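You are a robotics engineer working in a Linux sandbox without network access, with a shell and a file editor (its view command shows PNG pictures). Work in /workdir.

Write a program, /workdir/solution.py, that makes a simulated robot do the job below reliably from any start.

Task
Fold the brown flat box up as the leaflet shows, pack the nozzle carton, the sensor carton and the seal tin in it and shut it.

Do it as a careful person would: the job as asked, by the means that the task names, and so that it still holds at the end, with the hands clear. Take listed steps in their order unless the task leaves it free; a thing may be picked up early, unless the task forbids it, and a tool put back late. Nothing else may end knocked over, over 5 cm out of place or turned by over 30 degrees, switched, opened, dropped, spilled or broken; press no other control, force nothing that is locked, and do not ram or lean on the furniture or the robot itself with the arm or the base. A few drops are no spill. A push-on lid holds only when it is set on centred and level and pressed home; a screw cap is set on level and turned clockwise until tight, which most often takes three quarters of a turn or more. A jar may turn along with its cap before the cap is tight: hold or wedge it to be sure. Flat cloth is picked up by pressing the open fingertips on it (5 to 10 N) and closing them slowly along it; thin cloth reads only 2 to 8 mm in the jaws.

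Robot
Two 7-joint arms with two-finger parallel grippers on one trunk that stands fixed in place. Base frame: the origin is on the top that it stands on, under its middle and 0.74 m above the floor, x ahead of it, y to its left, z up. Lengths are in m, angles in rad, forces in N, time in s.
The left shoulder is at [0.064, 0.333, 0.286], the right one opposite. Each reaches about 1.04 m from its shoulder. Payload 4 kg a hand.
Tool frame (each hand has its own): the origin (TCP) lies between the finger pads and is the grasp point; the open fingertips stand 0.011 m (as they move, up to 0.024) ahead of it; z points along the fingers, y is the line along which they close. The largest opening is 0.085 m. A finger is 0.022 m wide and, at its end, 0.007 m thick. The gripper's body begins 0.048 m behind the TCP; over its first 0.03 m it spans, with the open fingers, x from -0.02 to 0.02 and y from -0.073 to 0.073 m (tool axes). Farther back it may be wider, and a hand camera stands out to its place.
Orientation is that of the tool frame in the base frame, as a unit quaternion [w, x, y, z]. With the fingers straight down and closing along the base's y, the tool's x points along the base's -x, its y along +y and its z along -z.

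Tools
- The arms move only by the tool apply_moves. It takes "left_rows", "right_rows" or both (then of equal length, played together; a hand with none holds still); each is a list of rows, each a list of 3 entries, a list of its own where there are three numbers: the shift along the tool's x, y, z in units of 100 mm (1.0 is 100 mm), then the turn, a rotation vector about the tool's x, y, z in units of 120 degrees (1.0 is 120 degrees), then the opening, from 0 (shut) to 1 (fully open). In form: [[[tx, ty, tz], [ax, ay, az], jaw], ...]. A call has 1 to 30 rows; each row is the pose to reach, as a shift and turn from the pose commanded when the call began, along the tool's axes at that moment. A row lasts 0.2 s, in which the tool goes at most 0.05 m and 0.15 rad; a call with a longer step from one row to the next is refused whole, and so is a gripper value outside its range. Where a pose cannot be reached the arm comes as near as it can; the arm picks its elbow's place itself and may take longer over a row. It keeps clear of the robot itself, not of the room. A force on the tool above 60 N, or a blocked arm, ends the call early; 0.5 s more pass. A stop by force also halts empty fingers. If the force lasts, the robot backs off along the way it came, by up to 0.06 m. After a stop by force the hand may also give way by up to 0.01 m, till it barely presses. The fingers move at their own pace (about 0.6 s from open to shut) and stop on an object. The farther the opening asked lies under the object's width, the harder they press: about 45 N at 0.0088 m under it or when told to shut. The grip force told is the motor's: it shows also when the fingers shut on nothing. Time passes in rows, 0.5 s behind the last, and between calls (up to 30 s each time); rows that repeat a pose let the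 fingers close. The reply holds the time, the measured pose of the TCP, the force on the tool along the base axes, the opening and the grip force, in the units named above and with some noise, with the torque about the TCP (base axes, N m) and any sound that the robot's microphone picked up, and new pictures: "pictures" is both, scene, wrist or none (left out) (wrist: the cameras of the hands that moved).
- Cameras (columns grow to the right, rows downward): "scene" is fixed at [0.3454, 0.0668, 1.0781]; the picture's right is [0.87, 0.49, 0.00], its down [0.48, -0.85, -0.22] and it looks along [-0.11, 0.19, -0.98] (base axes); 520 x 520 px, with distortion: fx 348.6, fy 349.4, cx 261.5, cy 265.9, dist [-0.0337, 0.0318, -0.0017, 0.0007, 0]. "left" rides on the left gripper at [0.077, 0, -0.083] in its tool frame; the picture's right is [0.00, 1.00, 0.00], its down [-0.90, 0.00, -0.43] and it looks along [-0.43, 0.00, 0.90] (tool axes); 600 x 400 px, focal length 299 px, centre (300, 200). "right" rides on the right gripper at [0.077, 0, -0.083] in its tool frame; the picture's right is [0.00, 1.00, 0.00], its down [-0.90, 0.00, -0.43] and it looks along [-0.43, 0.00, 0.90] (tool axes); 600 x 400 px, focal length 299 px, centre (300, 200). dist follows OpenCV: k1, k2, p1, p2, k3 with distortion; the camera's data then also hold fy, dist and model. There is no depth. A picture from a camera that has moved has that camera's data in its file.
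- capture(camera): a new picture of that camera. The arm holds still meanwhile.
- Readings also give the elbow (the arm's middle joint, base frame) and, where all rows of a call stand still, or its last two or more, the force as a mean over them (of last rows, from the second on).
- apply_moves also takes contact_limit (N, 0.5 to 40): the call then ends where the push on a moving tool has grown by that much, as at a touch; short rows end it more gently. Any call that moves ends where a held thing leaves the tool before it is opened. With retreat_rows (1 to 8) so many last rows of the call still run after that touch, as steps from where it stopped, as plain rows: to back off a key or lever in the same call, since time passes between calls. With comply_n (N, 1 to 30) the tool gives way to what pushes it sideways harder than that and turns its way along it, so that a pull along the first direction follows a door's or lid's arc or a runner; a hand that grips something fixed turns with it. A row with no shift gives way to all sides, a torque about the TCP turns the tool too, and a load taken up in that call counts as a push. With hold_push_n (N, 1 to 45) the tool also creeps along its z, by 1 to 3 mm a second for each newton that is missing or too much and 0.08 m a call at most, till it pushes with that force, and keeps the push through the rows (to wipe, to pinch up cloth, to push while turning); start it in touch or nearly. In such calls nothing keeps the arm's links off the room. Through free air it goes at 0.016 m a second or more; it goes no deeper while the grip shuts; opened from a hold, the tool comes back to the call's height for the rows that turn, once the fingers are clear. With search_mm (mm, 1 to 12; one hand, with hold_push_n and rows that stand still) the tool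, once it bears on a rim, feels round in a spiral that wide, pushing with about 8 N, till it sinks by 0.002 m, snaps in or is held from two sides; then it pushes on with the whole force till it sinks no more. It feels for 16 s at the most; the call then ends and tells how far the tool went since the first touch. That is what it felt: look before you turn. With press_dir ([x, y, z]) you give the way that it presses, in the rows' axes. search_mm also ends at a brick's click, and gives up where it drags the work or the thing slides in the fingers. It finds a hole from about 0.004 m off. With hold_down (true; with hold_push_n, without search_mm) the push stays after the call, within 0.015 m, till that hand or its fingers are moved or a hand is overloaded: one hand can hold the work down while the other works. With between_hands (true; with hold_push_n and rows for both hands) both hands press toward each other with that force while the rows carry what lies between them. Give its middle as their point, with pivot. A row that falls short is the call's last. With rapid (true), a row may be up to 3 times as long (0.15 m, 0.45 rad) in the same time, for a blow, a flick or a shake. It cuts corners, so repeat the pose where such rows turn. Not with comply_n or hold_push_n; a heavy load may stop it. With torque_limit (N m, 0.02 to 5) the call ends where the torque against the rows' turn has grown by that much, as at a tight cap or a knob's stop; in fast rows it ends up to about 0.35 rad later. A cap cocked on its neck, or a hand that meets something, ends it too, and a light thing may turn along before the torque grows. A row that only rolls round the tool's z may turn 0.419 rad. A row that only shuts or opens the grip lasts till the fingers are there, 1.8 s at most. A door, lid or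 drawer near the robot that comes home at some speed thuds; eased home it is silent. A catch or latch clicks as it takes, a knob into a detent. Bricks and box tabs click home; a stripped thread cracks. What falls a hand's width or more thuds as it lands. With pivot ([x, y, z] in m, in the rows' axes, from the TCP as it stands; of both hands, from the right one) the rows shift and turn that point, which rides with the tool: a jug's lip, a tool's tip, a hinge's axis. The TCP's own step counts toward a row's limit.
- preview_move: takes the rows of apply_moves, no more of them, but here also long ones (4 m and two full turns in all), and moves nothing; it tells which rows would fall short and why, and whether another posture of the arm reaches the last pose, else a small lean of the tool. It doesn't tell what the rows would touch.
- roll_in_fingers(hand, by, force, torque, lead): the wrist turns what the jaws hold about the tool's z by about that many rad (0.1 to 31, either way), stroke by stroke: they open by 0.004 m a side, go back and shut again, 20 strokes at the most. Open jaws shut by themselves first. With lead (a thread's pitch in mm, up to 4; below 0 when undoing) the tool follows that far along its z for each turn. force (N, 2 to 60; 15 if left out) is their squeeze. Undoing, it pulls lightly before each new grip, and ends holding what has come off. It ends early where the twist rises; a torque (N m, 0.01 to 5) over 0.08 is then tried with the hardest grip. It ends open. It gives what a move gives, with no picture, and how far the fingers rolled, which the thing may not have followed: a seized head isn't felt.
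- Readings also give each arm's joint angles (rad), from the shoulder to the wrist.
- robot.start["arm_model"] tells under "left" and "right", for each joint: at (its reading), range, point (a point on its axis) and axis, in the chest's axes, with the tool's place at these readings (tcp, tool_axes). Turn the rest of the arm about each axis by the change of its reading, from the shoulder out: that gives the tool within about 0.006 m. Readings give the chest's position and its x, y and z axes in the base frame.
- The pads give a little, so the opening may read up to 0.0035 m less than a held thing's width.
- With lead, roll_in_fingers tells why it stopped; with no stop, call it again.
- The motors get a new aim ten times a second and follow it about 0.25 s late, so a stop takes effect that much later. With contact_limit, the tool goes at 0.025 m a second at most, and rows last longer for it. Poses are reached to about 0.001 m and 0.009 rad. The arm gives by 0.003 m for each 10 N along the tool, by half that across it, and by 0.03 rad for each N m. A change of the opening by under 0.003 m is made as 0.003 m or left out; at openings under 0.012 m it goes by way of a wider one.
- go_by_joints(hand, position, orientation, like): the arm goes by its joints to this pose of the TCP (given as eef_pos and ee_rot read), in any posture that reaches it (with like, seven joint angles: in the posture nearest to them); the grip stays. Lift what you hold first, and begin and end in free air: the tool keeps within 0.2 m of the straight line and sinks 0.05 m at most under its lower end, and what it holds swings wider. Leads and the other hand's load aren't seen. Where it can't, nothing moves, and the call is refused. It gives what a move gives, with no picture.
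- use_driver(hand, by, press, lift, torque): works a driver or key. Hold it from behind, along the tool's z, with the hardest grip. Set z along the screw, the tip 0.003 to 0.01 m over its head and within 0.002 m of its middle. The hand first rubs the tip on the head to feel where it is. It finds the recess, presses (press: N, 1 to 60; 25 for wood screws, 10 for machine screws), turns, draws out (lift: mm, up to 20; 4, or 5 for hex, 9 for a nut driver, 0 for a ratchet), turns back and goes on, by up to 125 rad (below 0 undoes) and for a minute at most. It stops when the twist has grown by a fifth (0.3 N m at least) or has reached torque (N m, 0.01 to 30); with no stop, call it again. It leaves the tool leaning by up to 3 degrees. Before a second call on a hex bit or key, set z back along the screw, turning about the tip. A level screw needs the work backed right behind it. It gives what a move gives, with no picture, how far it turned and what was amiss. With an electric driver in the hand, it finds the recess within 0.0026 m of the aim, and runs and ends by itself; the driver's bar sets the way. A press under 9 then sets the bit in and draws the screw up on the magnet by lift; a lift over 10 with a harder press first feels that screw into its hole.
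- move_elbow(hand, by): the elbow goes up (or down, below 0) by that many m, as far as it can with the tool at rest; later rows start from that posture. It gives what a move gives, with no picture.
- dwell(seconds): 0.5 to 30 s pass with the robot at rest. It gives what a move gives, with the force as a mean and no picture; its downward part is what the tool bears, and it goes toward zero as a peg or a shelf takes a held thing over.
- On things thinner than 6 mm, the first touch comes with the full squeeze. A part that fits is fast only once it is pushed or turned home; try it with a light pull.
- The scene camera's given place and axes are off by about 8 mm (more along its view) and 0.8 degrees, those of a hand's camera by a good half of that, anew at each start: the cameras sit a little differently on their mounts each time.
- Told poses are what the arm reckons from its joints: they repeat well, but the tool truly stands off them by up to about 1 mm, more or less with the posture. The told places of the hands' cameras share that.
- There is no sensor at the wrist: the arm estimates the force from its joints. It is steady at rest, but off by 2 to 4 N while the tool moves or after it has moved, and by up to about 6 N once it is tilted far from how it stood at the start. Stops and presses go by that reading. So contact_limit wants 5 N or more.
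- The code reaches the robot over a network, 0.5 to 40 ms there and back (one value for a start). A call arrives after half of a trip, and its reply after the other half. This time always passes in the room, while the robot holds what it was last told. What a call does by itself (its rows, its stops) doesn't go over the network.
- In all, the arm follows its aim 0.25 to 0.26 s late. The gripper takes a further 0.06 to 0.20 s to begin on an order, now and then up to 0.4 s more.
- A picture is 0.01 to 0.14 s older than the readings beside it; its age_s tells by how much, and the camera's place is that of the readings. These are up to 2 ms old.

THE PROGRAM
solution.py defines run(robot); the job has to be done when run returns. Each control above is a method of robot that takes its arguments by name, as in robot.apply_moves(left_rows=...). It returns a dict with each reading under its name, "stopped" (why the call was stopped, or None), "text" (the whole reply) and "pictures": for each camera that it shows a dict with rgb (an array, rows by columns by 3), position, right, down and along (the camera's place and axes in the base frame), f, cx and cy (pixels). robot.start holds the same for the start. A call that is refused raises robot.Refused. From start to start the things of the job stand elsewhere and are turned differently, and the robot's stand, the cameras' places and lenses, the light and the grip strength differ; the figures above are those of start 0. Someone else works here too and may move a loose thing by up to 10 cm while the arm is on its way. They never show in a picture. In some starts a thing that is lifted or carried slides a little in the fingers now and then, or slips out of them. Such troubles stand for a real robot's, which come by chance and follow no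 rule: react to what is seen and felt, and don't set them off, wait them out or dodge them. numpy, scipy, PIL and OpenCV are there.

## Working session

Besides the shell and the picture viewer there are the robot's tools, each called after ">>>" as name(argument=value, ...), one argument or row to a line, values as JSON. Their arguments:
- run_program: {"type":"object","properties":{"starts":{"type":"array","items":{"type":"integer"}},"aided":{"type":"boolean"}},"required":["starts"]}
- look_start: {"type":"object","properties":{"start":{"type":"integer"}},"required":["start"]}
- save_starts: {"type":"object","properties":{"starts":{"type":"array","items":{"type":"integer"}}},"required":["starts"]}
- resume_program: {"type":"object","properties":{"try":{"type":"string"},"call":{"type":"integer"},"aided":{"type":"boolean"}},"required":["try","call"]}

Start 0 reads:
time: 0.0
left_eef_pos: [0.3948, 0.4227, 0.3197]
left_ee_rot: [0.001, 0.003, 1.0, 0.002]
left_contact_force: [0.0, 0.0, 0.0]
left_torque: [0.0, 0.0, 0.0]
left_finger_gap: 0.0851
left_finger_force: 0.0
left_joint angles: [0.867, 0.218, 1.391, 1.744, -0.218, 1.36, -2.571]
left_elbow: [0.1311, 0.263, 0.6949]
right_eef_pos: [0.3766, 0.0048, 0.2349]
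right_ee_rot: [0.001, 0.0, 1.0, 0.0]
right_contact_force: [0.0, 0.0, 0.0]
right_torque: [0.0, 0.0, 0.0]
right_finger_gap: 0.0851
right_finger_force: 0.1
right_joint angles: [0.777, 0.422, -0.049, 1.559, 0.023, 1.159, 2.309]
right_elbow: [0.187, -0.2128, 0.6701]
chest position: [0.0, 0.0001, 0.2858]
chest axes: [[1.0, -0.0002, 0.0], [0.0002, 1.0, 0.0], [0.0, 0.0, 1.0]]
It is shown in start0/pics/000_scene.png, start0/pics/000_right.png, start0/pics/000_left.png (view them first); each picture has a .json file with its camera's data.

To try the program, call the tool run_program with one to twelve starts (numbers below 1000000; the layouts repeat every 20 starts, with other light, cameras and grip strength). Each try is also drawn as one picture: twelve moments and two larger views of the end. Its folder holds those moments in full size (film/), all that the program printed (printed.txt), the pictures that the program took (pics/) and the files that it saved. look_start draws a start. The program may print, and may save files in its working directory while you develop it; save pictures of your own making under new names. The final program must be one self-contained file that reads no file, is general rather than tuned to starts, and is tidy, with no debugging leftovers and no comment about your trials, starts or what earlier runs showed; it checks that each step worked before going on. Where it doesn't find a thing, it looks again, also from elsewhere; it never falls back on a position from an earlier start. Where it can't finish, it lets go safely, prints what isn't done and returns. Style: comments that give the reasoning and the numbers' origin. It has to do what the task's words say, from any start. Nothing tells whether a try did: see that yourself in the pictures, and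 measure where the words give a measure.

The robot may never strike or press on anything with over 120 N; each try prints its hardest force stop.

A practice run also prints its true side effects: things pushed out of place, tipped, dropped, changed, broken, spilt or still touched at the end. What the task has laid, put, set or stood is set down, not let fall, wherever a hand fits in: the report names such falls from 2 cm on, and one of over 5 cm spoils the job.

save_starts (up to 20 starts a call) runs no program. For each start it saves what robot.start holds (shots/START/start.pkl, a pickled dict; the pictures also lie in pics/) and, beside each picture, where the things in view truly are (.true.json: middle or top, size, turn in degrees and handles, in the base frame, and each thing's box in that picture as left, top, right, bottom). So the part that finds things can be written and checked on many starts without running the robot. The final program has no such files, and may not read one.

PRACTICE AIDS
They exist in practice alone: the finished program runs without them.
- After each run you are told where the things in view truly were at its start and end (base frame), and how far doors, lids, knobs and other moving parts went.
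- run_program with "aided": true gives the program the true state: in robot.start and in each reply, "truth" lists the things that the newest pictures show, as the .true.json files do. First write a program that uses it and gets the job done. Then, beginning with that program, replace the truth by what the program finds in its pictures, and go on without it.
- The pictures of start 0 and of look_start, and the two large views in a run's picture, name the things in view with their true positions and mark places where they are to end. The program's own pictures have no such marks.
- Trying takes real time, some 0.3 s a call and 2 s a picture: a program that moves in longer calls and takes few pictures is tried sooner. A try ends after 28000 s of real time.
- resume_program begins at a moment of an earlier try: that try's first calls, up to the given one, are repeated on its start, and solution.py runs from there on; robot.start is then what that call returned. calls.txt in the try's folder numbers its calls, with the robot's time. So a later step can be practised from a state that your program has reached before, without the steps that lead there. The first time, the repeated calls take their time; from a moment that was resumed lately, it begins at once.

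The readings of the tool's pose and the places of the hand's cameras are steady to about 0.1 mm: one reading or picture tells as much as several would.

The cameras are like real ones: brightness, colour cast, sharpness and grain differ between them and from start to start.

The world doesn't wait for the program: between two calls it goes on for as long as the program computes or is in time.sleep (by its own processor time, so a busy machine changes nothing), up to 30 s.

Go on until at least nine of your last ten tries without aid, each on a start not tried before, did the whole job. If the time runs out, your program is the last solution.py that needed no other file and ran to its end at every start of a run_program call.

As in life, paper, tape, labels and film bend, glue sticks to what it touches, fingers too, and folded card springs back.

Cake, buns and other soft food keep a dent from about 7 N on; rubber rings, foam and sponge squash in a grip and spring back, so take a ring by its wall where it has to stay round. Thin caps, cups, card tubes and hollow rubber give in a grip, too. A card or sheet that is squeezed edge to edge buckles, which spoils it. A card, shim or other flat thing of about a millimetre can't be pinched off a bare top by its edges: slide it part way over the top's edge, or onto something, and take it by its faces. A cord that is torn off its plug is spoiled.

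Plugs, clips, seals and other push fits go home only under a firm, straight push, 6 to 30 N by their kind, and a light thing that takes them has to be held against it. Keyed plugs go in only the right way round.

```bash
cd /workdir; ls -laR . | head -50; cat start0/pics/*.json
```

```text
.:
total 16
drwxr-xr-x  4 agent agent 4096 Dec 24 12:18 .
drwxr-xr-x 22 root  root  4096 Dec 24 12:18 ..
drwxr-xr-x  2 agent agent 4096 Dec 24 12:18 pics
drwxr-xr-x  3 agent agent 4096 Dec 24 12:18 start0

./pics:
total 8
drwxr-xr-x 2 agent agent 4096 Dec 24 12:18 .
drwxr-xr-x 4 agent agent 4096 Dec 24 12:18 ..

./start0:
total 12
drwxr-xr-x 3 agent agent 4096 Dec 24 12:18 .
drwxr-xr-x 4 agent agent 4096 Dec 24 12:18 ..
drwxr-xr-x 2 agent agent 4096 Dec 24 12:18 pics

./start0/pics:
total 956
drwxr-xr-x 2 agent agent   4096 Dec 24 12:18 .
drwxr-xr-x 3 agent agent   4096 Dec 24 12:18 ..
-rw-r--r-- 1 agent agent    195 Jan  1  1970 000_left.json
-rw-r--r-- 1 agent agent 285253 Jan  1  1970 000_left.png
-rw-r--r-- 1 agent agent    196 Jan  1  1970 000_right.json
-rw-r--r-- 1 agent agent 293916 Jan  1  1970 000_right.png
-rw-r--r-- 1 agent agent    274 Jan  1  1970 000_scene.json
-rw-r--r-- 1 agent agent 373678 Jan  1  1970 000_scene.png
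{"position": [0.3183, 0.4233, 0.4025], "right": [0.0057, 1.0, 0.0024], "down": [0.9014, -0.0062, 0.4329], "along": [0.4329, -0.0002, -0.9014], "f": 299.0, "cx": 300.0, "cy": 200.0, "age_s": 0.03}{"position": [0.3005, 0.0044, 0.3181], "right": [0.0014, 1.0, 0.0001], "down": [0.9017, -0.0013, 0.4323], "along": [0.4323, -0.0005, -0.9017], "f": 299.0, "cx": 300.0, "cy": 200.0, "age_s": 0.029}{"position": [0.3454, 0.0668, 1.0781], "right": [0.8715, 0.4905, 0.0], "down": [0.479, -0.851, -0.2154], "along": [-0.1056, 0.1877, -0.9765], "f": 348.6, "cx": 261.5, "cy": 265.9, "fy": 349.4, "dist": [-0.0337, 0.0318, -0.0017, 0.0007, 0], "model": "radial", "age_s": 0.071}
```

View /workdir/start0/pics/000_scene.png

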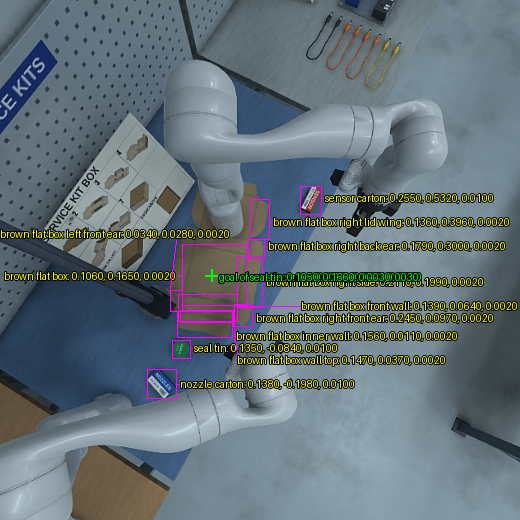

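View /workdir/start0/pics/000_right.png

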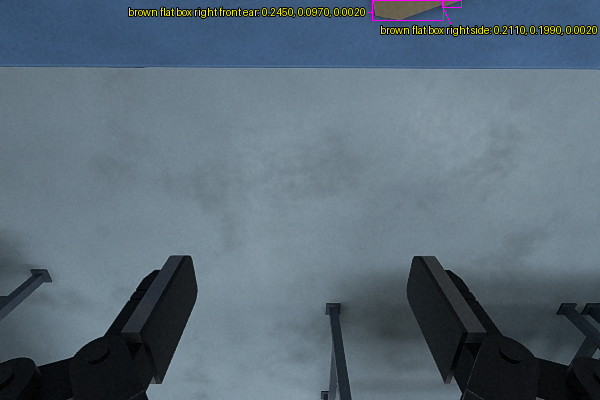

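View /workdir/start0/pics/000_left.png

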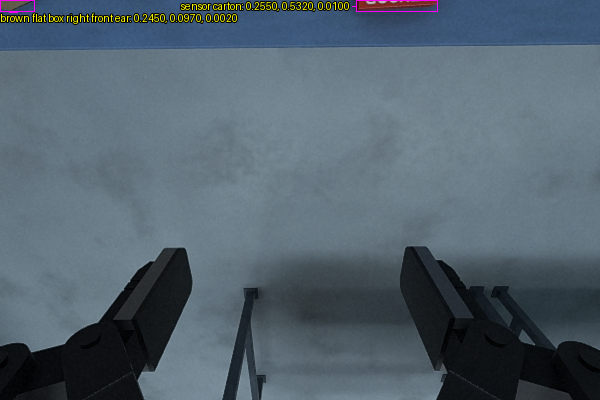

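>>> save_starts(
  starts=[0,1,2,3,4,5,6,7,8,9,10,11,12,13,14,15,16,17,18,19],
)

```text
shots/0: start.pkl, pics/000_scene.true.json, pics/000_right.true.json, pics/000_left.true.json
shots/1: start.pkl, pics/000_scene.true.json, pics/000_right.true.json, pics/000_left.true.json
shots/2: start.pkl, pics/000_scene.true.json, pics/000_right.true.json, pics/000_left.true.json
shots/3: start.pkl, pics/000_scene.true.json, pics/000_right.true.json, pics/000_left.true.json
shots/4: start.pkl, pics/000_scene.true.json, pics/000_right.true.json, pics/000_left.true.json
shots/5: start.pkl, pics/000_scene.true.json, pics/000_right.true.json, pics/000_left.true.json
shots/6: start.pkl, pics/000_scene.true.json, pics/000_right.true.json, pics/000_left.true.json
shots/7: start.pkl, pics/000_scene.true.json, pics/000_right.true.json, pics/000_left.true.json
shots/8: start.pkl, pics/000_scene.true.json, pics/000_right.true.json, pics/000_left.true.json
shots/9: start.pkl, pics/000_scene.true.json, pics/000_right.true.json, pics/000_left.true.json
shots/10: start.pkl, pics/000_scene.true.json, pics/000_right.true.json, pics/000_left.true.json
shots/11: start.pkl, pics/000_scene.true.json, pics/000_right.true.json, pics/000_left.true.json
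shots/12: start.pkl, pics/000_scene.true.json, pics/000_right.true.json, pics/000_left.true.json
shots/13: start.pkl, pics/000_scene.true.json, pics/000_right.true.json, pics/000_left.true.json
shots/14: start.pkl, pics/000_scene.true.json, pics/000_right.true.json, pics/000_left.true.json
shots/15: start.pkl, pics/000_scene.true.json, pics/000_right.true.json, pics/000_left.true.json
shots/16: start.pkl, pics/000_scene.true.json, pics/000_right.true.json, pics/000_left.true.json
shots/17: start.pkl, pics/000_scene.true.json, pics/000_right.true.json, pics/000_left.true.json
shots/18: start.pkl, pics/000_scene.true.json, pics/000_right.true.json, pics/000_left.true.json
shots/19: start.pkl, pics/000_scene.true.json, pics/000_right.true.json, pics/000_left.true.json
```

```bash
cd /workdir; ls -R shots | head -30; cat shots/0/pics/*scene*.true.json; nproc; free -g; python3 -c "import cv2, scipy, numpy; print(cv2.__version__, scipy.__version__, numpy.__version__)"; pip list 2>/dev/null
```

```text
shots:
0
1
10
11
12
13
14
15
16
17
18
19
2
3
4
5
6
7
8
9

shots/0:
pics
start.pkl

shots/0/pics:
000_left.json
000_left.png
000_left.true.json
{"time_s": 0.0, "things": [{"name": "brown flat box", "centre": [0.106, 0.165, 0.002], "size": [0.173, 0.163, 0.003], "yaw": 18.0, "tilt": 0, "foot_top_z": [0.0, 0.003], "box": [182, 244, 247, 305]}, {"name": "nozzle carton", "centre": [0.138, -0.198, 0.01], "size": [0.075, 0.044, 0.02], "yaw": -15.0, "tilt": 0, "foot_top_z": [0.0, 0.02], "box": [147, 369, 176, 398]}, {"name": "brown flat box inside", "top": [0.105, 0.166, 0.003], "size": [0.146, 0.126], "yaw": 18.0}, {"name": "sensor carton", "centre": [0.255, 0.532, 0.01], "size": [0.085, 0.034, 0.02], "yaw": -88.0, "tilt": 0, "foot_top_z": [0.0, 0.02], "box": [300, 186, 321, 214]}, {"name":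 "seal tin", "centre": [0.135, -0.084, 0.01], "size": [0.051, 0.051, 0.02], "yaw": -75.0, "tilt": 0, "foot_top_z": [0.0, 0.02], "box": [172, 340, 190, 358]}, {"name": "brown flat box right front ear", "centre": [0.245, 0.097, 0.002], "handles": [[0.248, 0.074, 0.002]], "moves": "turns", "axis": [-0.95, -0.31, 0.0], "pivot": [0.236, 0.125, 0.002], "now": -0.0, "shut_open": [90.0, 0.0], "box": [234, 304, 252, 326]}, {"name": "brown flat box inner wall", "centre": [0.156, 0.011, 0.002], "handles": [[0.161, -0.004, 0.002]], "moves": "turns", "axis": [-0.95, -0.31, 0.0], "pivot": [0.148, 0.034, 0.002], "now": 0.0, "shut_open": [90.0, 0.0], "box": [177, 311, 232, 337]}, {"name": "brown flat box wall top", "centre": [0.147, 0.037, 0.002], "moves": "turns", "axis": [-0.95, -0.31, 0.0], "pivot": [0.146, 0.04, 0.002], "now": -0.0, "shut_open": [90.0, 0.0], "box": [180, 310, 233, 322]}, {"name": "brown flat box front wall", "centre": [0.139, 0.064, 0.002], "moves": "turns", "axis": [-0.95, -0.31, 0.0], "pivot": [0.131, 0.087, 0.002], "now": -0.0, "shut_open": [90.0, 0.0], "box": [178, 294, 237, 321]}, {"name": "brown flat box right side", "centre": [0.211, 0.199, 0.002], "moves": "turns", "axis": [0.31, -0.95, 0.0], "pivot": [0.188, 0.191, 0.002], "now": 0.0, "shut_open": [90.0, 0.0], "box": [237, 256, 262, 307]}, {"name": "brown flat box right back ear", "centre": [0.179, 0.3, 0.002], "handles": [[0.168, 0.318, 0.002]], "moves": "turns", "axis": [0.95, 0.31, 0.0], "pivot": [0.188, 0.274, 0.002], "now": 0.0, "shut_open": [90.0, 0.0], "box": [248, 239, 264, 258]}, {"name": "brown flat box right lid wing", "centre": [0.136, 0.396, 0.002], "handles": [[0.146, 0.411, 0.002]], "moves": "turns", "axis": [0.31, -0.95, 0.0], "pivot": [0.119, 0.387, 0.002], "now": 0.0, "shut_open": [90.0, 0.0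], "box": [250, 199, 269, 239]}, {"name": "brown flat box left front ear", "centre": [0.034, 0.028, 0.002], "handles": [[0.05, 0.009, 0.002]], "moves": "turns", "axis": [-0.95, -0.31, 0.0], "pivot": [0.024, 0.056, 0.002], "now": -0.0, "shut_open": [90.0, 0.0], "box": [170, 290, 182, 311]}]}2
               total        used        free      shared  buff/cache   available
Mem:               3           0           3           0           0           3
Swap:              0           0           0
4.12.0 1.16.1 2.3.5
```

```bash
cd /workdir; python3 -c "
from PIL import Image
ims=[Image.open(f'shots/{i}/pics/000_scene.png') for i in range(20)]
for k in range(0,20,6):
    W=Image.new('RGB',(1560,1040))
    for j,im in enumerate(ims[k:k+6]): W.paste(im,((j%3)*520,(j//3)*520))
    W.save(f'/tmp/m{k//6}.png')
im=ims[0].crop((30,90,330,420)).resize((1200,1320),Image.LANCZOS); im.save('/tmp/c0.png')
import pickle
s=pickle.load(open('shots/0/start.pkl','rb'))
for k,v in s.items():
    if k!='pictures': print(k,':',v)
print(s['pictures']['scene'].keys())
"
```

```text
stopped : None
text : time: 0.0
left_eef_pos: [0.3948, 0.4227, 0.3197]
left_ee_rot: [0.001, 0.003, 1.0, 0.002]
left_contact_force: [0.0, 0.0, 0.0]
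left_torque: [0.0, 0.0, 0.0]
left_finger_gap: 0.0851
left_finger_force: 0.0
left_joint angles: [0.867, 0.218, 1.391, 1.744, -0.218, 1.36, -2.571]
left_elbow: [0.1311, 0.263, 0.6949]
right_eef_pos: [0.3766, 0.0048, 0.2349]
right_ee_rot: [0.001, 0.0, 1.0, 0.0]
right_contact_force: [0.0, 0.0, 0.0]
right_torque: [0.0, 0.0, 0.0]
right_finger_gap: 0.0851
right_finger_force: 0.1
right_joint angles: [0.777, 0.422, -0.049, 1.559, 0.023, 1.159, 2.309]
right_elbow: [0.187, -0.2128, 0.6701]
chest position: [0.0, 0.0001, 0.2858]
chest axes: [[1.0, -0.0002, 0.0], [0.0002, 1.0, 0.0], [0.0, 0.0, 1.0]]
time : 0.0
left_eef_pos : [0.3948, 0.4227, 0.3197]
left_ee_rot : [0.001, 0.003, 1.0, 0.002]
left_contact_force : [0.0, 0.0, 0.0]
left_torque : [0.0, 0.0, 0.0]
left_finger_gap : 0.0851
left_finger_force : 0.0
left_joint angles : [0.867, 0.218, 1.391, 1.744, -0.218, 1.36, -2.571]
left_elbow : [0.1311, 0.263, 0.6949]
right_eef_pos : [0.3766, 0.0048, 0.2349]
right_ee_rot : [0.001, 0.0, 1.0, 0.0]
right_contact_force : [0.0, 0.0, 0.0]
right_torque : [0.0, 0.0, 0.0]
right_finger_gap : 0.0851
right_finger_force : 0.1
right_joint angles : [0.777, 0.422, -0.049, 1.559, 0.023, 1.159, 2.309]
right_elbow : [0.187, -0.2128, 0.6701]
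chest position : [0.0, 0.0001, 0.2858]
chest axes : [[1.0, -0.0002, 0.0], [0.0002, 1.0, 0.0], [0.0, 0.0, 1.0]]
arm_model : {'left': {'at': [0.86656, 0.21817, 1.39068, 1.74323, -0.21817, 1.36031, -2.57139], 'range': [[-3.05433, 3.05433], [-2.19911, 2.19911], [-3.05433, 3.05433], [0.03491, 2.53073], [-3.05433, 3.05433], [-2.04204, 2.04204], [-3.05433, 3.05433]], 'point': [[0.06, 0.33, -0.1283], [0.0641, 0.3335, 0.0], [0.0984, 0.3029, 0.2054], [0.131, 0.2628, 0.4095], [0.3063, 0.3667, 0.3652], [0.3939, 0.4221, 0.3434], [0.3944, 0.4224, 0.176]], 'axis': [[0.0, 0.0, -1.0], [0.7622, 0.6474, 0.0], [0.1401, -0.1649, 0.9763], [-0.4853, 0.848, 0.2129], [0.8262, 0.5244, -0.2058], [-0.5357, 0.8444, 0.0011], [0.0022, 0.0026, -1.0]], 'slides': [False, False, False, False, False, False, False], 'tcp': [0.3947, 0.4228, 0.0339], 'tool_axes': [[-1.0, 0.0049, -0.0022], [0.0049, 1.0, 0.0027], [0.0022, 0.0026, -1.0]]}, 'right': {'at': [0.7772, 0.42324, -0.04939, 1.55806, 0.02286, 1.1596, 2.30959], 'range': [[-3.05433, 3.05433], [-2.19911, 2.19911], [-3.05433, 3.05433], [0.03491, 2.53073], [-3.05433, 3.05433], [-2.04204, 2.04204], [-3.05433, 3.05433]], 'point': [[0.06, -0.33, -0.1283], [0.0638, -0.3338, 0.0], [0.1298, -0.2778, 0.1919], [0.1868, -0.2129, 0.3838], [0.311, -0.0673, 0.3009], [0.3763, 0.0046, 0.2586], [0.3764, 0.0047, 0.0912]], 'axis': [[0.0, 0.0, 1.0], [-0.7012, 0.7129, 0.0], [-0.2928, -0.288, -0.9118], [-0.7325, 0.6804, 0.0203], [-0.6182, -0.6775, 0.3985], [-0.7389, 0.6739, -0.0007], [-0.0014, -0.0004, 1.0]], 'slides': [False, False, False, False, False, False, False], 'tcp': [0.3766, 0.0048, -0.0509], 'tool_axes': [[-1.0, 0.0006, -0.0014], [0.0006, 1.0, 0.0004], [0.0014, 0.0004, -1.0]]}}
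dict_keys(['position', 'right', 'down', 'along', 'f', 'cx', 'cy', 'fy', 'dist', 'model', 'age_s', 'rgb'])
```

View /tmp/c0.png

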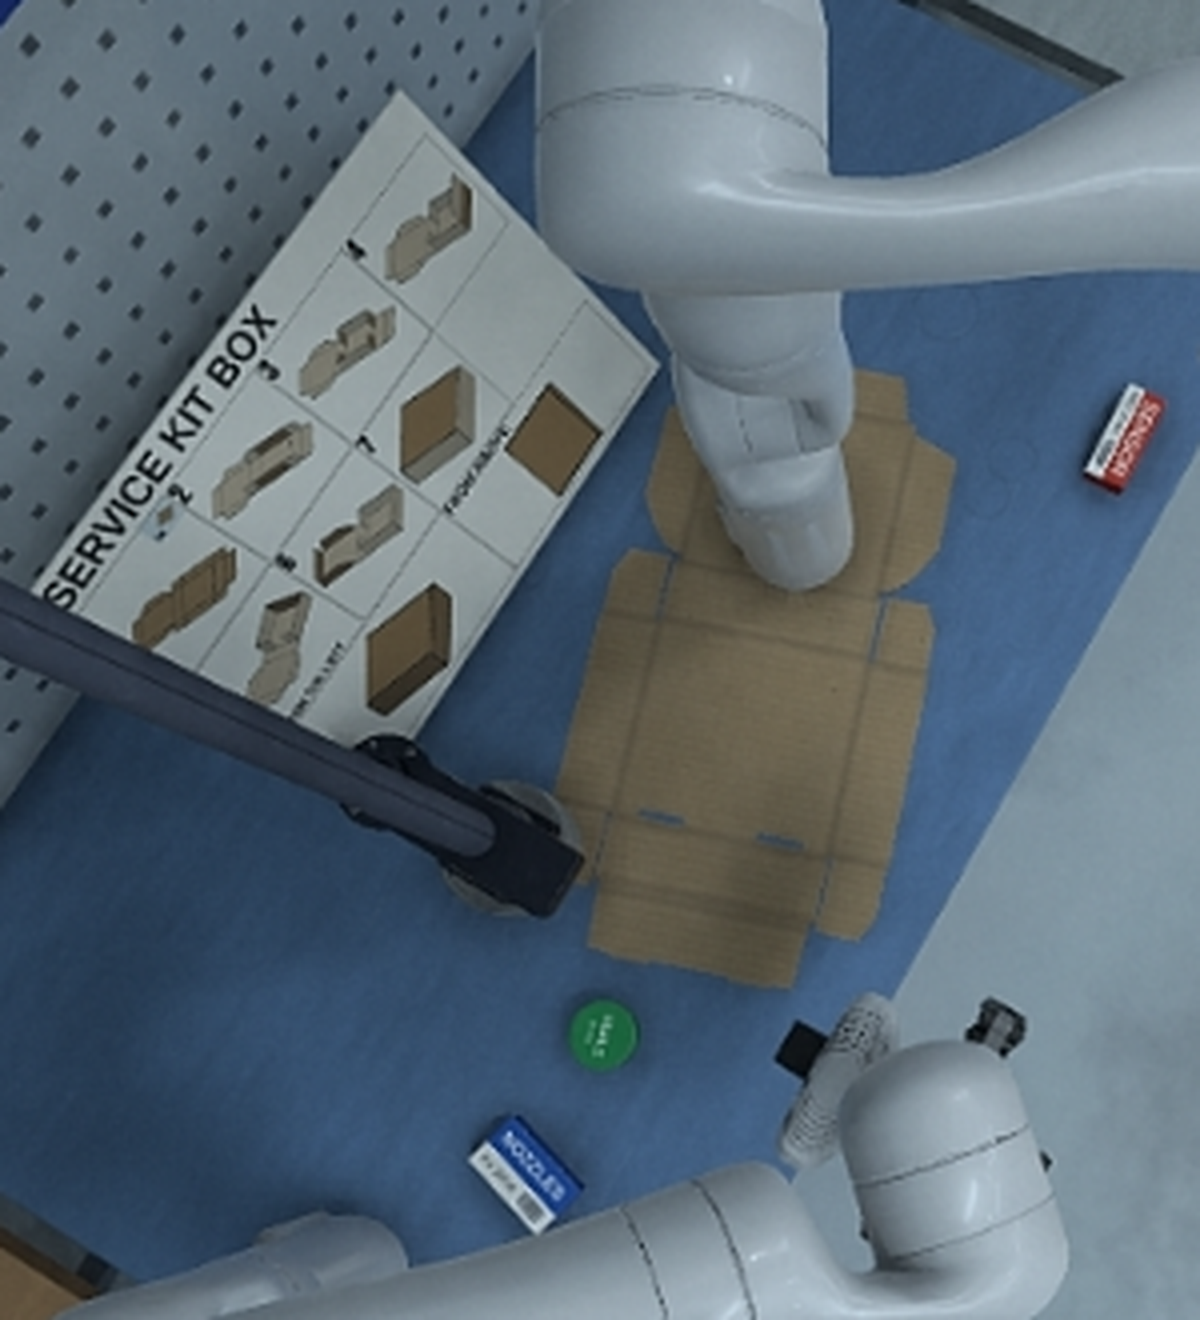

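View /tmp/m0.png

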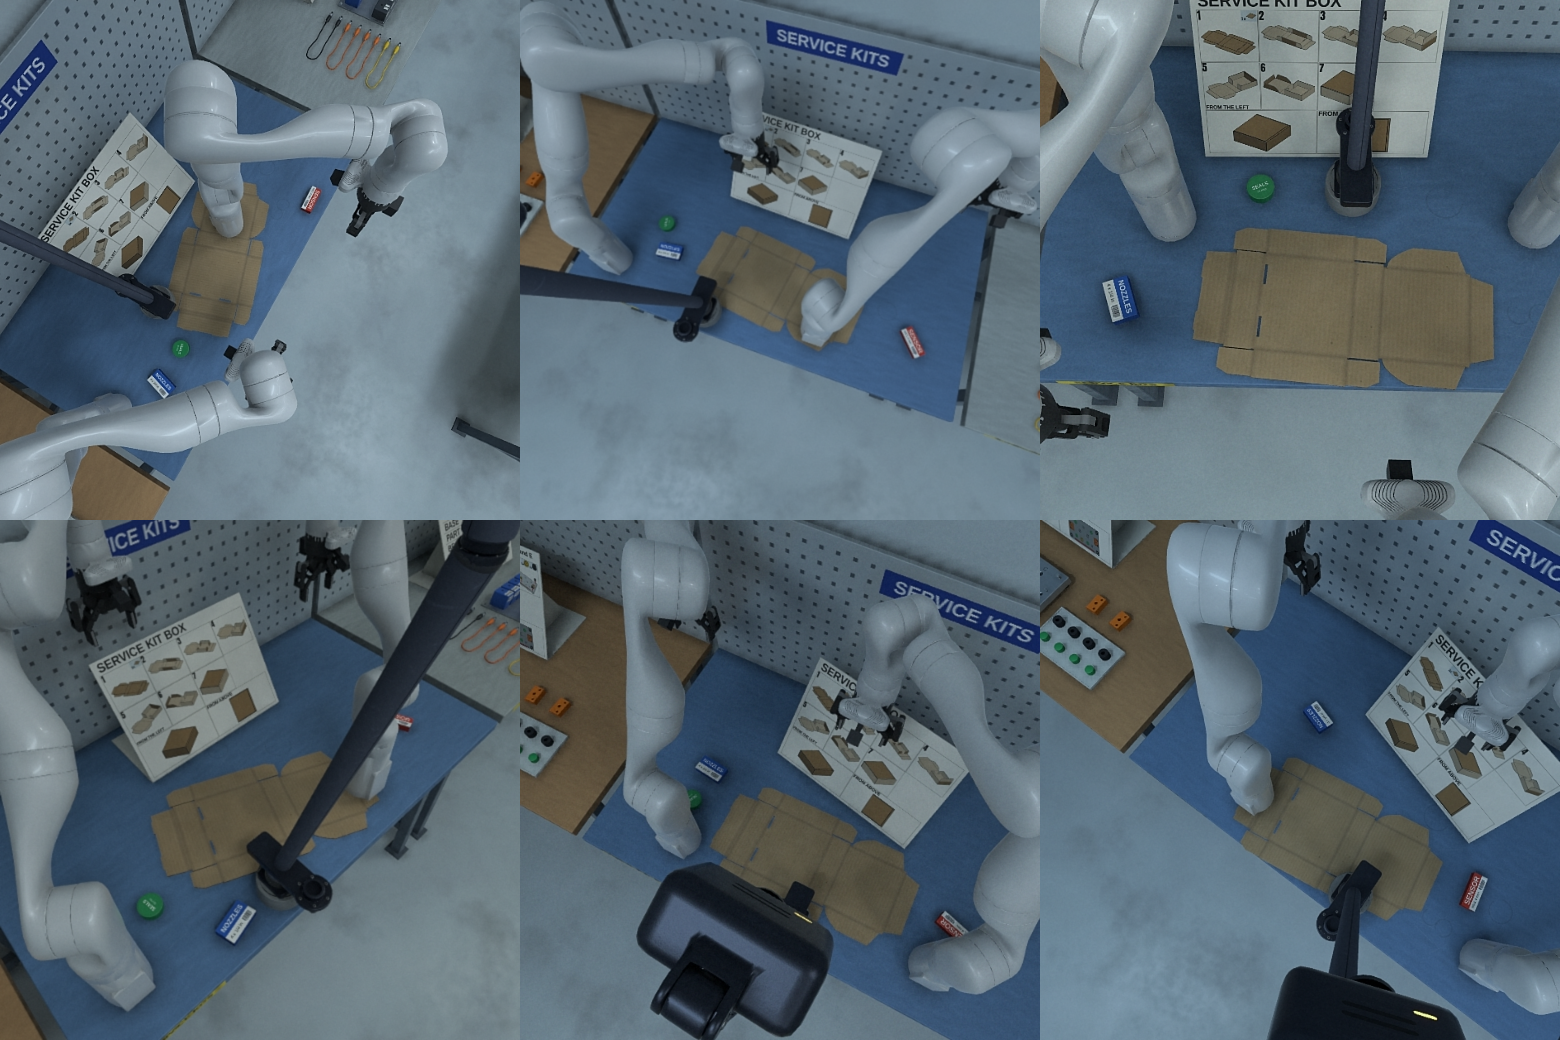

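View /tmp/m1.png

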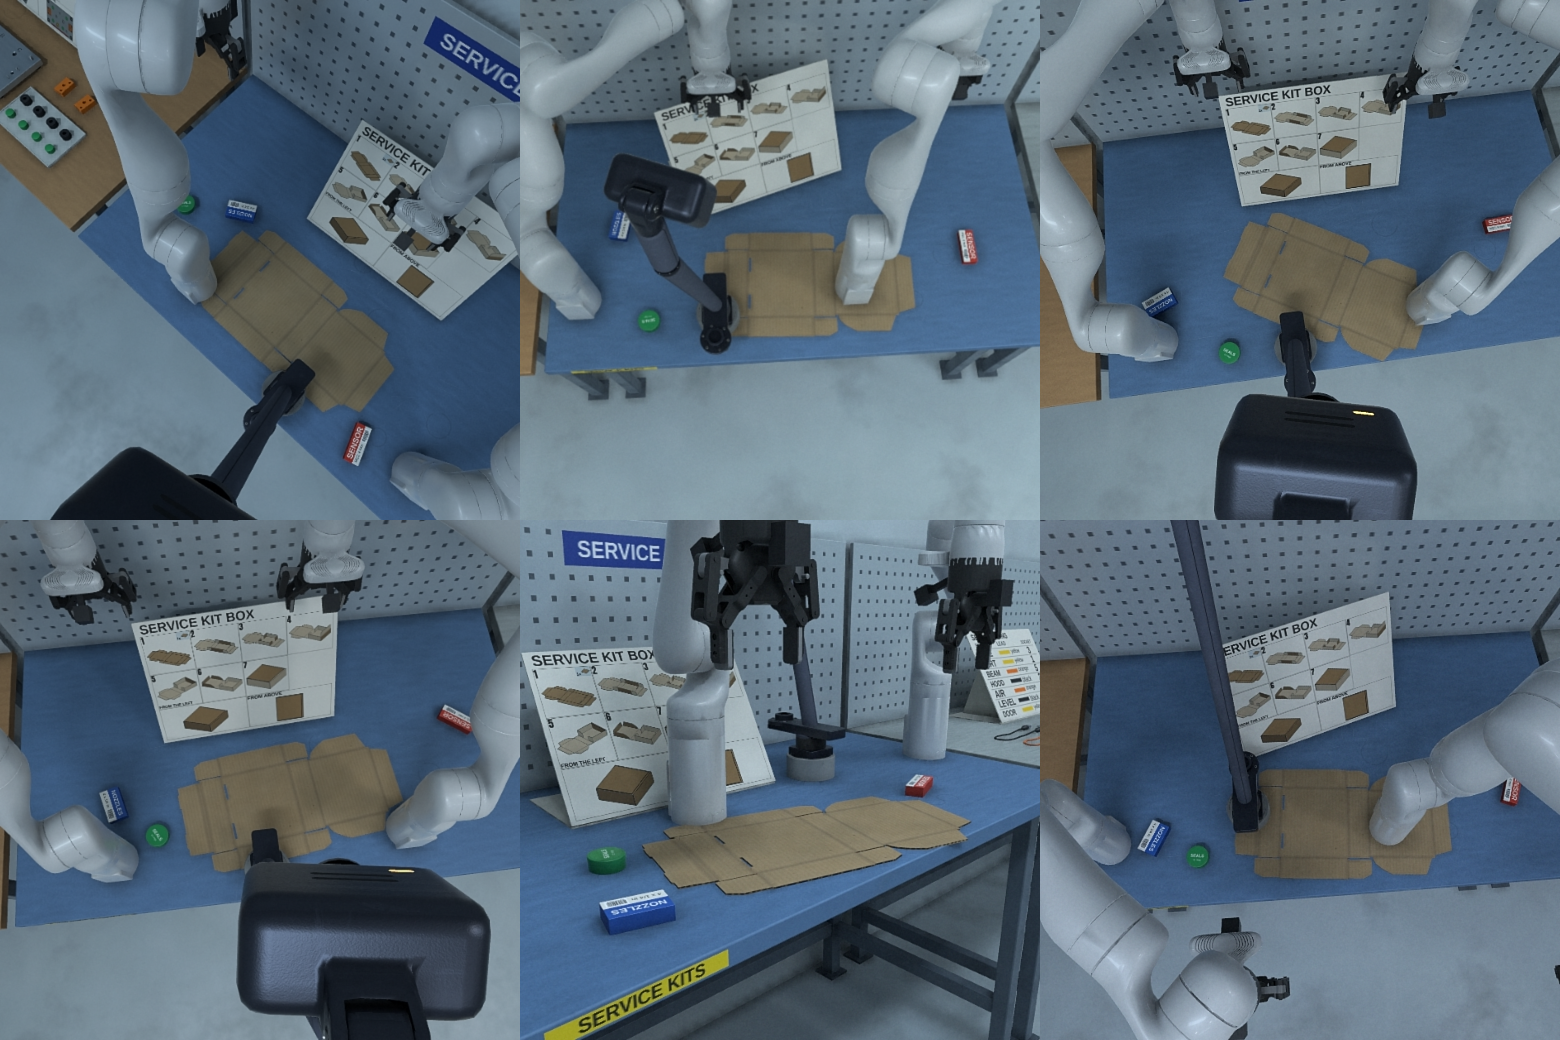

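View /tmp/m2.png

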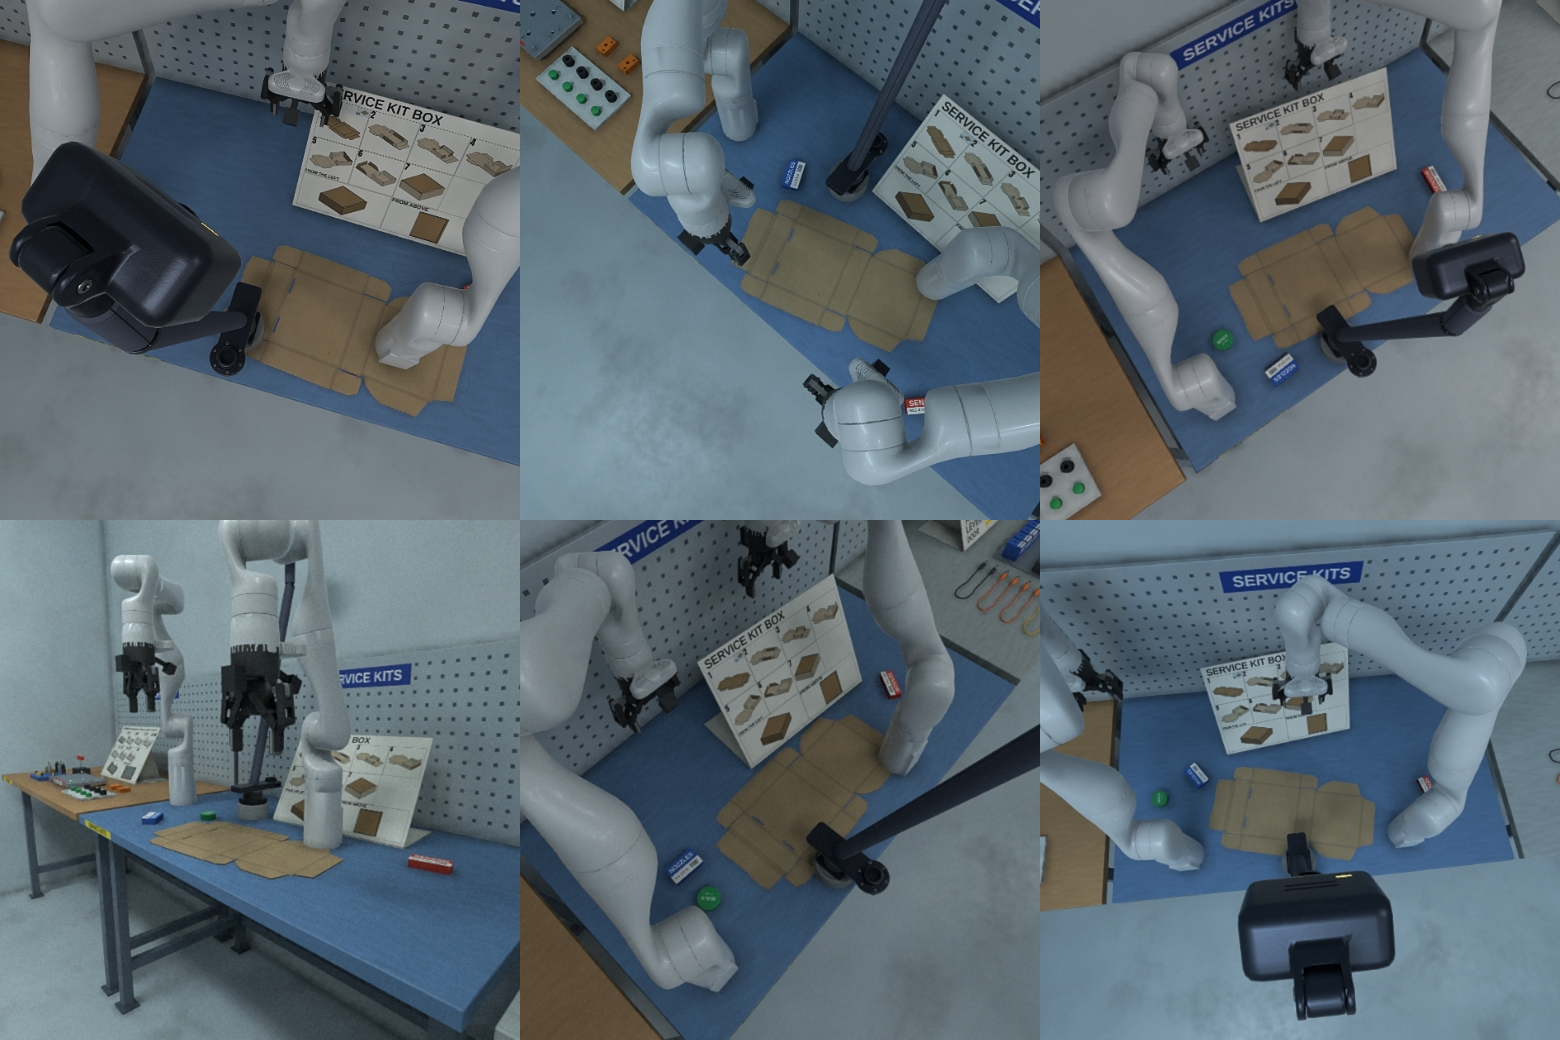

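```bash
cd /workdir; python3 -c "
import json,pickle,glob
for i in range(20):
    s=pickle.load(open(f'shots/{i}/start.pkl','rb'))
    T={}
    for f in glob.glob(f'shots/{i}/pics/*.true.json'):
        for t in json.load(open(f))['things']: T[t['name']]=t
    print(i,'L',s['left_eef_pos'],'R',s['right_eef_pos'],'chest',s['chest position'], 'cam',s['pictures']['scene']['position'], s['pictures']['scene']['f'],s['pictures']['scene']['rgb'].shape, 'sh',s['arm_model']['left']['point'][0],s['arm_model']['right']['point'][0])
    for n in ['brown flat box','brown flat box inside','nozzle carton','sensor carton','seal tin']:
        t=T.get(n)
        if t: print('    ',n,t.get('centre',t.get('top')),t['size'],t['yaw'])
    print('    ',[k for k in T if k not in ['brown flat box','brown flat box inside','nozzle carton','sensor carton','seal tin'] and not k.startswith('brown')])
"
```

```text
0 L [0.3948, 0.4227, 0.3197] R [0.3766, 0.0048, 0.2349] chest [0.0, 0.0001, 0.2858] cam [0.3454 0.0668 1.0781] 348.6 (520, 520, 3) sh [0.06, 0.33, -0.1283] [0.06, -0.33, -0.1283]
     brown flat box [0.106, 0.165, 0.002] [0.173, 0.163, 0.003] 18.0
     brown flat box inside [0.105, 0.166, 0.003] [0.146, 0.126] 18.0
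     nozzle carton [0.138, -0.198, 0.01] [0.075, 0.044, 0.02] -15.0
     sensor carton [0.255, 0.532, 0.01] [0.085, 0.034, 0.02] -88.0
     seal tin [0.135, -0.084, 0.01] [0.051, 0.051, 0.02] -75.0
     []
1 L [0.3753, -0.0265, 0.2428] R [0.415, -0.626, 0.2688] chest [-0.0, 0.0, 0.2859] cam [-0.1707 -0.3057  1.0706] 364.9 (520, 520, 3) sh [0.06, 0.33, -0.1283] [0.06, -0.33, -0.1283]
     brown flat box [0.157, -0.115, 0.002] [0.173, 0.163, 0.003] 172.0
     brown flat box inside [0.157, -0.117, 0.003] [0.146, 0.126] 172.0
     nozzle carton [0.138, 0.181, 0.01] [0.075, 0.044, 0.02] -83.0
     sensor carton [0.113, -0.604, 0.01] [0.085, 0.034, 0.02] -140.0
     seal tin [0.224, 0.233, 0.01] [0.051, 0.051, 0.02] 17.0
     ['leaflet']
2 L [0.5957, 0.0217, 0.2462] R [0.4661, -0.379, 0.27] chest [-0.0, 0.0001, 0.2857] cam [ 0.5475 -0.0911  1.0561] 635.7 (520, 520, 3) sh [0.06, 0.33, -0.1283] [0.06, -0.33, -0.1283]
     brown flat box [0.218, -0.082, 0.002] [0.173, 0.163, 0.003] -4.0
     brown flat box inside [0.218, -0.08, 0.003] [0.146, 0.126] -4.0
     nozzle carton [0.22, -0.401, 0.01] [0.075, 0.044, 0.02] 21.0
     seal tin [0.001, -0.168, 0.01] [0.051, 0.051, 0.02] 114.0
     []
3 L [0.5419, -0.0362, 0.3211] R [0.4478, -0.5616, 0.2433] chest [0.0001, -0.0, 0.2856] cam [-0.281   0.3075  0.8644] 459.0 (520, 520, 3) sh [0.06, 0.33, -0.1283] [0.06, -0.33, -0.1283]
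     brown flat box [0.183, -0.046, 0.002] [0.173, 0.163, 0.003] 158.0
     brown flat box inside [0.182, -0.048, 0.003] [0.146, 0.126] 158.0
     nozzle carton [0.003, 0.117, 0.01] [0.075, 0.044, 0.02] -75.0
     sensor carton [0.129, -0.553, 0.01] [0.085, 0.034, 0.02] -160.0
     seal tin [0.143, 0.219, 0.01] [0.051, 0.051, 0.02] 8.0
     ['leaflet']
4 L [0.466, 0.5, 0.2638] R [0.3751, 0.0292, 0.294] chest [-0.0001, -0.0, 0.2857] cam [-0.1246 -0.0239  1.0979] 452.6 (520, 520, 3) sh [0.06, 0.33, -0.1283] [0.06, -0.33, -0.1283]
     brown flat box [0.154, 0.076, 0.002] [0.173, 0.163, 0.003] -179.0
     brown flat box inside [0.154, 0.074, 0.003] [0.146, 0.126] -179.0
     nozzle carton [0.256, 0.361, 0.01] [0.075, 0.044, 0.02] -96.0
     sensor carton [0.161, -0.355, 0.01] [0.085, 0.034, 0.02] 72.0
     seal tin [0.158, 0.362, 0.01] [0.051, 0.051, 0.02] 157.0
     ['leaflet']
5 L [0.4031, 0.4805, 0.341] R [0.3759, 0.0125, 0.2688] chest [0.0002, 0.0, 0.2857] cam [-0.0762  0.0895  1.0605] 437.0 (520, 520, 3) sh [0.06, 0.33, -0.1283] [0.06, -0.33, -0.1283]
     brown flat box [0.085, 0.169, 0.002] [0.173, 0.163, 0.003] -171.0
     brown flat box inside [0.086, 0.167, 0.003] [0.146, 0.126] -171.0
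     nozzle carton [0.32, 0.326, 0.01] [0.075, 0.044, 0.02] 71.0
     sensor carton [0.181, -0.236, 0.01] [0.085, 0.034, 0.02] 10.0
     ['leaflet']
6 L [0.3834, 0.5275, 0.3421] R [0.376, 0.0169, 0.2879] chest [0.0, 0.0001, 0.2858] cam [-0.0402  0.0225  1.0577] 431.2 (520, 520, 3) sh [0.06, 0.33, -0.1283] [0.06, -0.33, -0.1283]
     brown flat box [0.155, 0.162, 0.002] [0.173, 0.163, 0.003] 179.0
     brown flat box inside [0.155, 0.16, 0.003] [0.146, 0.126] 179.0
     nozzle carton [0.273, 0.38, 0.01] [0.075, 0.044, 0.02] 118.0
     sensor carton [0.027, -0.197, 0.01] [0.085, 0.034, 0.02] 17.0
     seal tin [0.191, 0.504, 0.01] [0.051, 0.051, 0.02] -48.0
     ['leaflet']
7 L [0.3747, -0.0321, 0.3087] R [0.3679, -0.5076, 0.3375] chest [-0.0001, 0.0001, 0.2856] cam [-0.4325 -0.1199  1.3674] 598.4 (520, 520, 3) sh [0.06, 0.33, -0.1283] [0.06, -0.33, -0.1283]
     brown flat box [0.079, -0.152, 0.002] [0.173, 0.163, 0.003] 177.0
     brown flat box inside [0.079, -0.154, 0.003] [0.146, 0.126] 177.0
     nozzle carton [0.252, 0.242, 0.01] [0.075, 0.044, 0.02] -10.0
     sensor carton [0.144, -0.624, 0.01] [0.085, 0.034, 0.02] 179.0
     seal tin [-0.003, 0.165, 0.01] [0.051, 0.051, 0.02] 97.0
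     ['leaflet']
8 L [0.5359, 0.0929, 0.2917] R [0.4432, -0.3148, 0.2836] chest [0.0002, -0.0001, 0.286] cam [-0.0749 -0.0122  1.1079] 444.5 (520, 520, 3) sh [0.06, 0.33, -0.1283] [0.06, -0.33, -0.1283]
     brown flat box [0.178, -0.04, 0.002] [0.173, 0.163, 0.003] 150.0
     brown flat box inside [0.177, -0.042, 0.003] [0.146, 0.126] 150.0
     nozzle carton [0.153, 0.32, 0.01] [0.075, 0.044, 0.02] 114.0
     sensor carton [0.241, -0.569, 0.01] [0.085, 0.034, 0.02] -87.0
     seal tin [0.009, 0.16, 0.01] [0.051, 0.051, 0.02] -123.0
     ['leaflet']
9 L [0.4764, 0.261, 0.3112] R [0.4392, -0.1371, 0.3314] chest [-0.0, 0.0003, 0.2858] cam [-0.1297  0.0384  1.0775] 466.4 (520, 520, 3) sh [0.06, 0.33, -0.1283] [0.06, -0.33, -0.1283]
     brown flat box [0.153, -0.007, 0.002] [0.173, 0.163, 0.003] -173.0
     brown flat box inside [0.153, -0.009, 0.003] [0.146, 0.126] -173.0
     nozzle carton [0.187, 0.333, 0.01] [0.075, 0.044, 0.02] -164.0
     sensor carton [0.31, -0.507, 0.01] [0.085, 0.034, 0.02] 53.0
     seal tin [0.104, 0.237, 0.01] [0.051, 0.051, 0.02] -148.0
     ['leaflet']
10 L [0.3728, -0.0534, 0.2586] R [0.3934, -0.4888, 0.2948] chest [-0.0, -0.0001, 0.2856] cam [ 0.8628 -0.9017  0.3472] 625.6 (520, 520, 3) sh [0.06, 0.33, -0.1283] [0.06, -0.33, -0.1283]
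     brown flat box [0.235, -0.313, 0.002] [0.173, 0.163, 0.003] -15.0
     brown flat box inside [0.235, -0.311, 0.003] [0.146, 0.126] -15.0
     nozzle carton [0.298, -0.59, 0.01] [0.075, 0.044, 0.02] -105.0
     sensor carton [0.218, 0.075, 0.01] [0.085, 0.034, 0.02] -68.0
     seal tin [0.142, -0.544, 0.01] [0.051, 0.051, 0.02] 161.0
     []
11 L [0.3901, 0.5421, 0.3212] R [0.3761, 0.0079, 0.312] chest [0.0001, 0.0001, 0.2856] cam [0.3387 0.1056 1.092 ] 463.2 (520, 520, 3) sh [0.06, 0.33, -0.1283] [0.06, -0.33, -0.1283]
     brown flat box [0.035, 0.154, 0.002] [0.173, 0.163, 0.003] -5.0
     brown flat box inside [0.035, 0.155, 0.003] [0.146, 0.126] -5.0
     nozzle carton [0.051, -0.226, 0.01] [0.075, 0.044, 0.02] -27.0
     sensor carton [-0.014, 0.645, 0.01] [0.085, 0.034, 0.02] -22.0
     seal tin [0.103, -0.123, 0.01] [0.051, 0.051, 0.02] 84.0
     []
12 L [0.3754, -0.0121, 0.2708] R [0.4695, -0.5073, 0.2709] chest [0.0, 0.0, 0.2858] cam [-0.2015 -0.1171  1.0693] 504.8 (520, 520, 3) sh [0.06, 0.33, -0.1283] [0.06, -0.33, -0.1283]
     brown flat box [0.072, -0.149, 0.002] [0.173, 0.163, 0.003] 174.0
     brown flat box inside [0.072, -0.151, 0.003] [0.146, 0.126] 174.0
     sensor carton [0.234, -0.487, 0.01] [0.085, 0.034, 0.02] -53.0
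     ['leaflet']
13 L [0.4525, 0.3004, 0.2625] R [0.3717, -0.0552, 0.2959] chest [0.0002, 0.0001, 0.2857] cam [0.4629 0.1851 1.0738] 435.9 (520, 520, 3) sh [0.06, 0.33, -0.1283] [0.06, -0.33, -0.1283]
     brown flat box [0.228, 0.067, 0.002] [0.173, 0.163, 0.003] 17.0
     brown flat box inside [0.227, 0.069, 0.003] [0.146, 0.126] 17.0
     nozzle carton [0.077, -0.12, 0.01] [0.075, 0.044, 0.02] -156.0
     sensor carton [0.315, 0.485, 0.01] [0.085, 0.034, 0.02] 135.0
     seal tin [0.265, -0.265, 0.01] [0.051, 0.051, 0.02] 15.0
     []
14 L [0.5354, 0.0935, 0.2414] R [0.5472, -0.2901, 0.2606] chest [0.0, 0.0, 0.2858] cam [-0.1931  0.254   1.3677] 548.5 (520, 520, 3) sh [0.06, 0.33, -0.1283] [0.06, -0.33, -0.1283]
     brown flat box [0.183, -0.018, 0.002] [0.173, 0.163, 0.003] 172.0
     brown flat box inside [0.183, -0.02, 0.003] [0.146, 0.126] 172.0
     nozzle carton [0.024, 0.158, 0.01] [0.075, 0.044, 0.02] 94.0
     sensor carton [0.224, -0.489, 0.01] [0.085, 0.034, 0.02] -11.0
     seal tin [0.172, 0.24, 0.01] [0.051, 0.051, 0.02] -79.0
     ['leaflet']
15 L [0.4143, 0.4701, 0.2734] R [0.3758, 0.013, 0.3404] chest [-0.0001, -0.0, 0.2856] cam [0.8346 0.9422 0.323 ] 400.0 (520, 520, 3) sh [0.06, 0.33, -0.1283] [0.06, -0.33, -0.1283]
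     brown flat box [0.229, 0.128, 0.002] [0.173, 0.163, 0.003] 8.0
     brown flat box inside [0.229, 0.13, 0.003] [0.146, 0.126] 8.0
     nozzle carton [0.269, -0.164, 0.01] [0.075, 0.044, 0.02] 43.0
     sensor carton [0.024, 0.596, 0.01] [0.085, 0.034, 0.02] 103.0
     seal tin [0.124, -0.073, 0.01] [0.051, 0.051, 0.02] 8.0
     []
16 L [0.4546, 0.0687, 0.236] R [0.5326, -0.3538, 0.2632] chest [-0.0001, 0.0, 0.2858] cam [-0.1008  0.3072  0.9579] 431.6 (520, 520, 3) sh [0.06, 0.33, -0.1283] [0.06, -0.33, -0.1283]
     brown flat box [0.161, -0.041, 0.002] [0.173, 0.163, 0.003] -179.0
     brown flat box inside [0.161, -0.043, 0.003] [0.146, 0.126] -179.0
     nozzle carton [0.252, 0.228, 0.01] [0.075, 0.044, 0.02] -94.0
     sensor carton [0.209, -0.514, 0.01] [0.085, 0.034, 0.02] 145.0
     seal tin [0.158, 0.241, 0.01] [0.051, 0.051, 0.02] 38.0
     ['leaflet']
17 L [0.4274, 0.4586, 0.3112] R [0.3729, -0.0483, 0.3007] chest [-0.0, 0.0001, 0.2858] cam [-0.1127  0.0078  1.1167] 359.5 (520, 520, 3) sh [0.06, 0.33, -0.1283] [0.06, -0.33, -0.1283]
     brown flat box [0.171, 0.069, 0.002] [0.173, 0.163, 0.003] 167.0
     brown flat box inside [0.171, 0.068, 0.003] [0.146, 0.126] 167.0
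     nozzle carton [0.308, 0.299, 0.01] [0.075, 0.044, 0.02] 36.0
     sensor carton [0.185, -0.435, 0.01] [0.085, 0.034, 0.02] -164.0
     seal tin [0.243, 0.417, 0.01] [0.051, 0.051, 0.02] 5.0
     ['leaflet']
18 L [0.4221, 0.5888, 0.263] R [0.3727, 0.0512, 0.3365] chest [0.0001, 0.0, 0.2858] cam [-0.3066  0.1427  1.4259] 635.0 (520, 520, 3) sh [0.06, 0.33, -0.1283] [0.06, -0.33, -0.1283]
     brown flat box [0.142, 0.131, 0.002] [0.173, 0.163, 0.003] -173.0
     brown flat box inside [0.142, 0.129, 0.003] [0.146, 0.126] -173.0
     nozzle carton [0.309, 0.386, 0.01] [0.075, 0.044, 0.02] -166.0
     sensor carton [0.32, -0.278, 0.01] [0.085, 0.034, 0.02] 134.0
     seal tin [0.15, 0.532, 0.01] [0.051, 0.051, 0.02] 4.0
     ['leaflet']
19 L [0.4679, 0.5894, 0.2496] R [0.3746, 0.0374, 0.3236] chest [-0.0002, -0.0, 0.2859] cam [-0.1334  0.141   1.1031] 490.4 (520, 520, 3) sh [0.06, 0.33, -0.1283] [0.06, -0.33, -0.1283]
     brown flat box [0.138, 0.144, 0.002] [0.173, 0.163, 0.003] -170.0
     brown flat box inside [0.138, 0.142, 0.003] [0.146, 0.126] -170.0
     nozzle carton [0.234, 0.364, 0.01] [0.075, 0.044, 0.02] 148.0
     sensor carton [0.29, -0.267, 0.01] [0.085, 0.034, 0.02] -81.0
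     seal tin [0.17, 0.496, 0.01] [0.051, 0.051, 0.02] -26.0
     ['leaflet']
```

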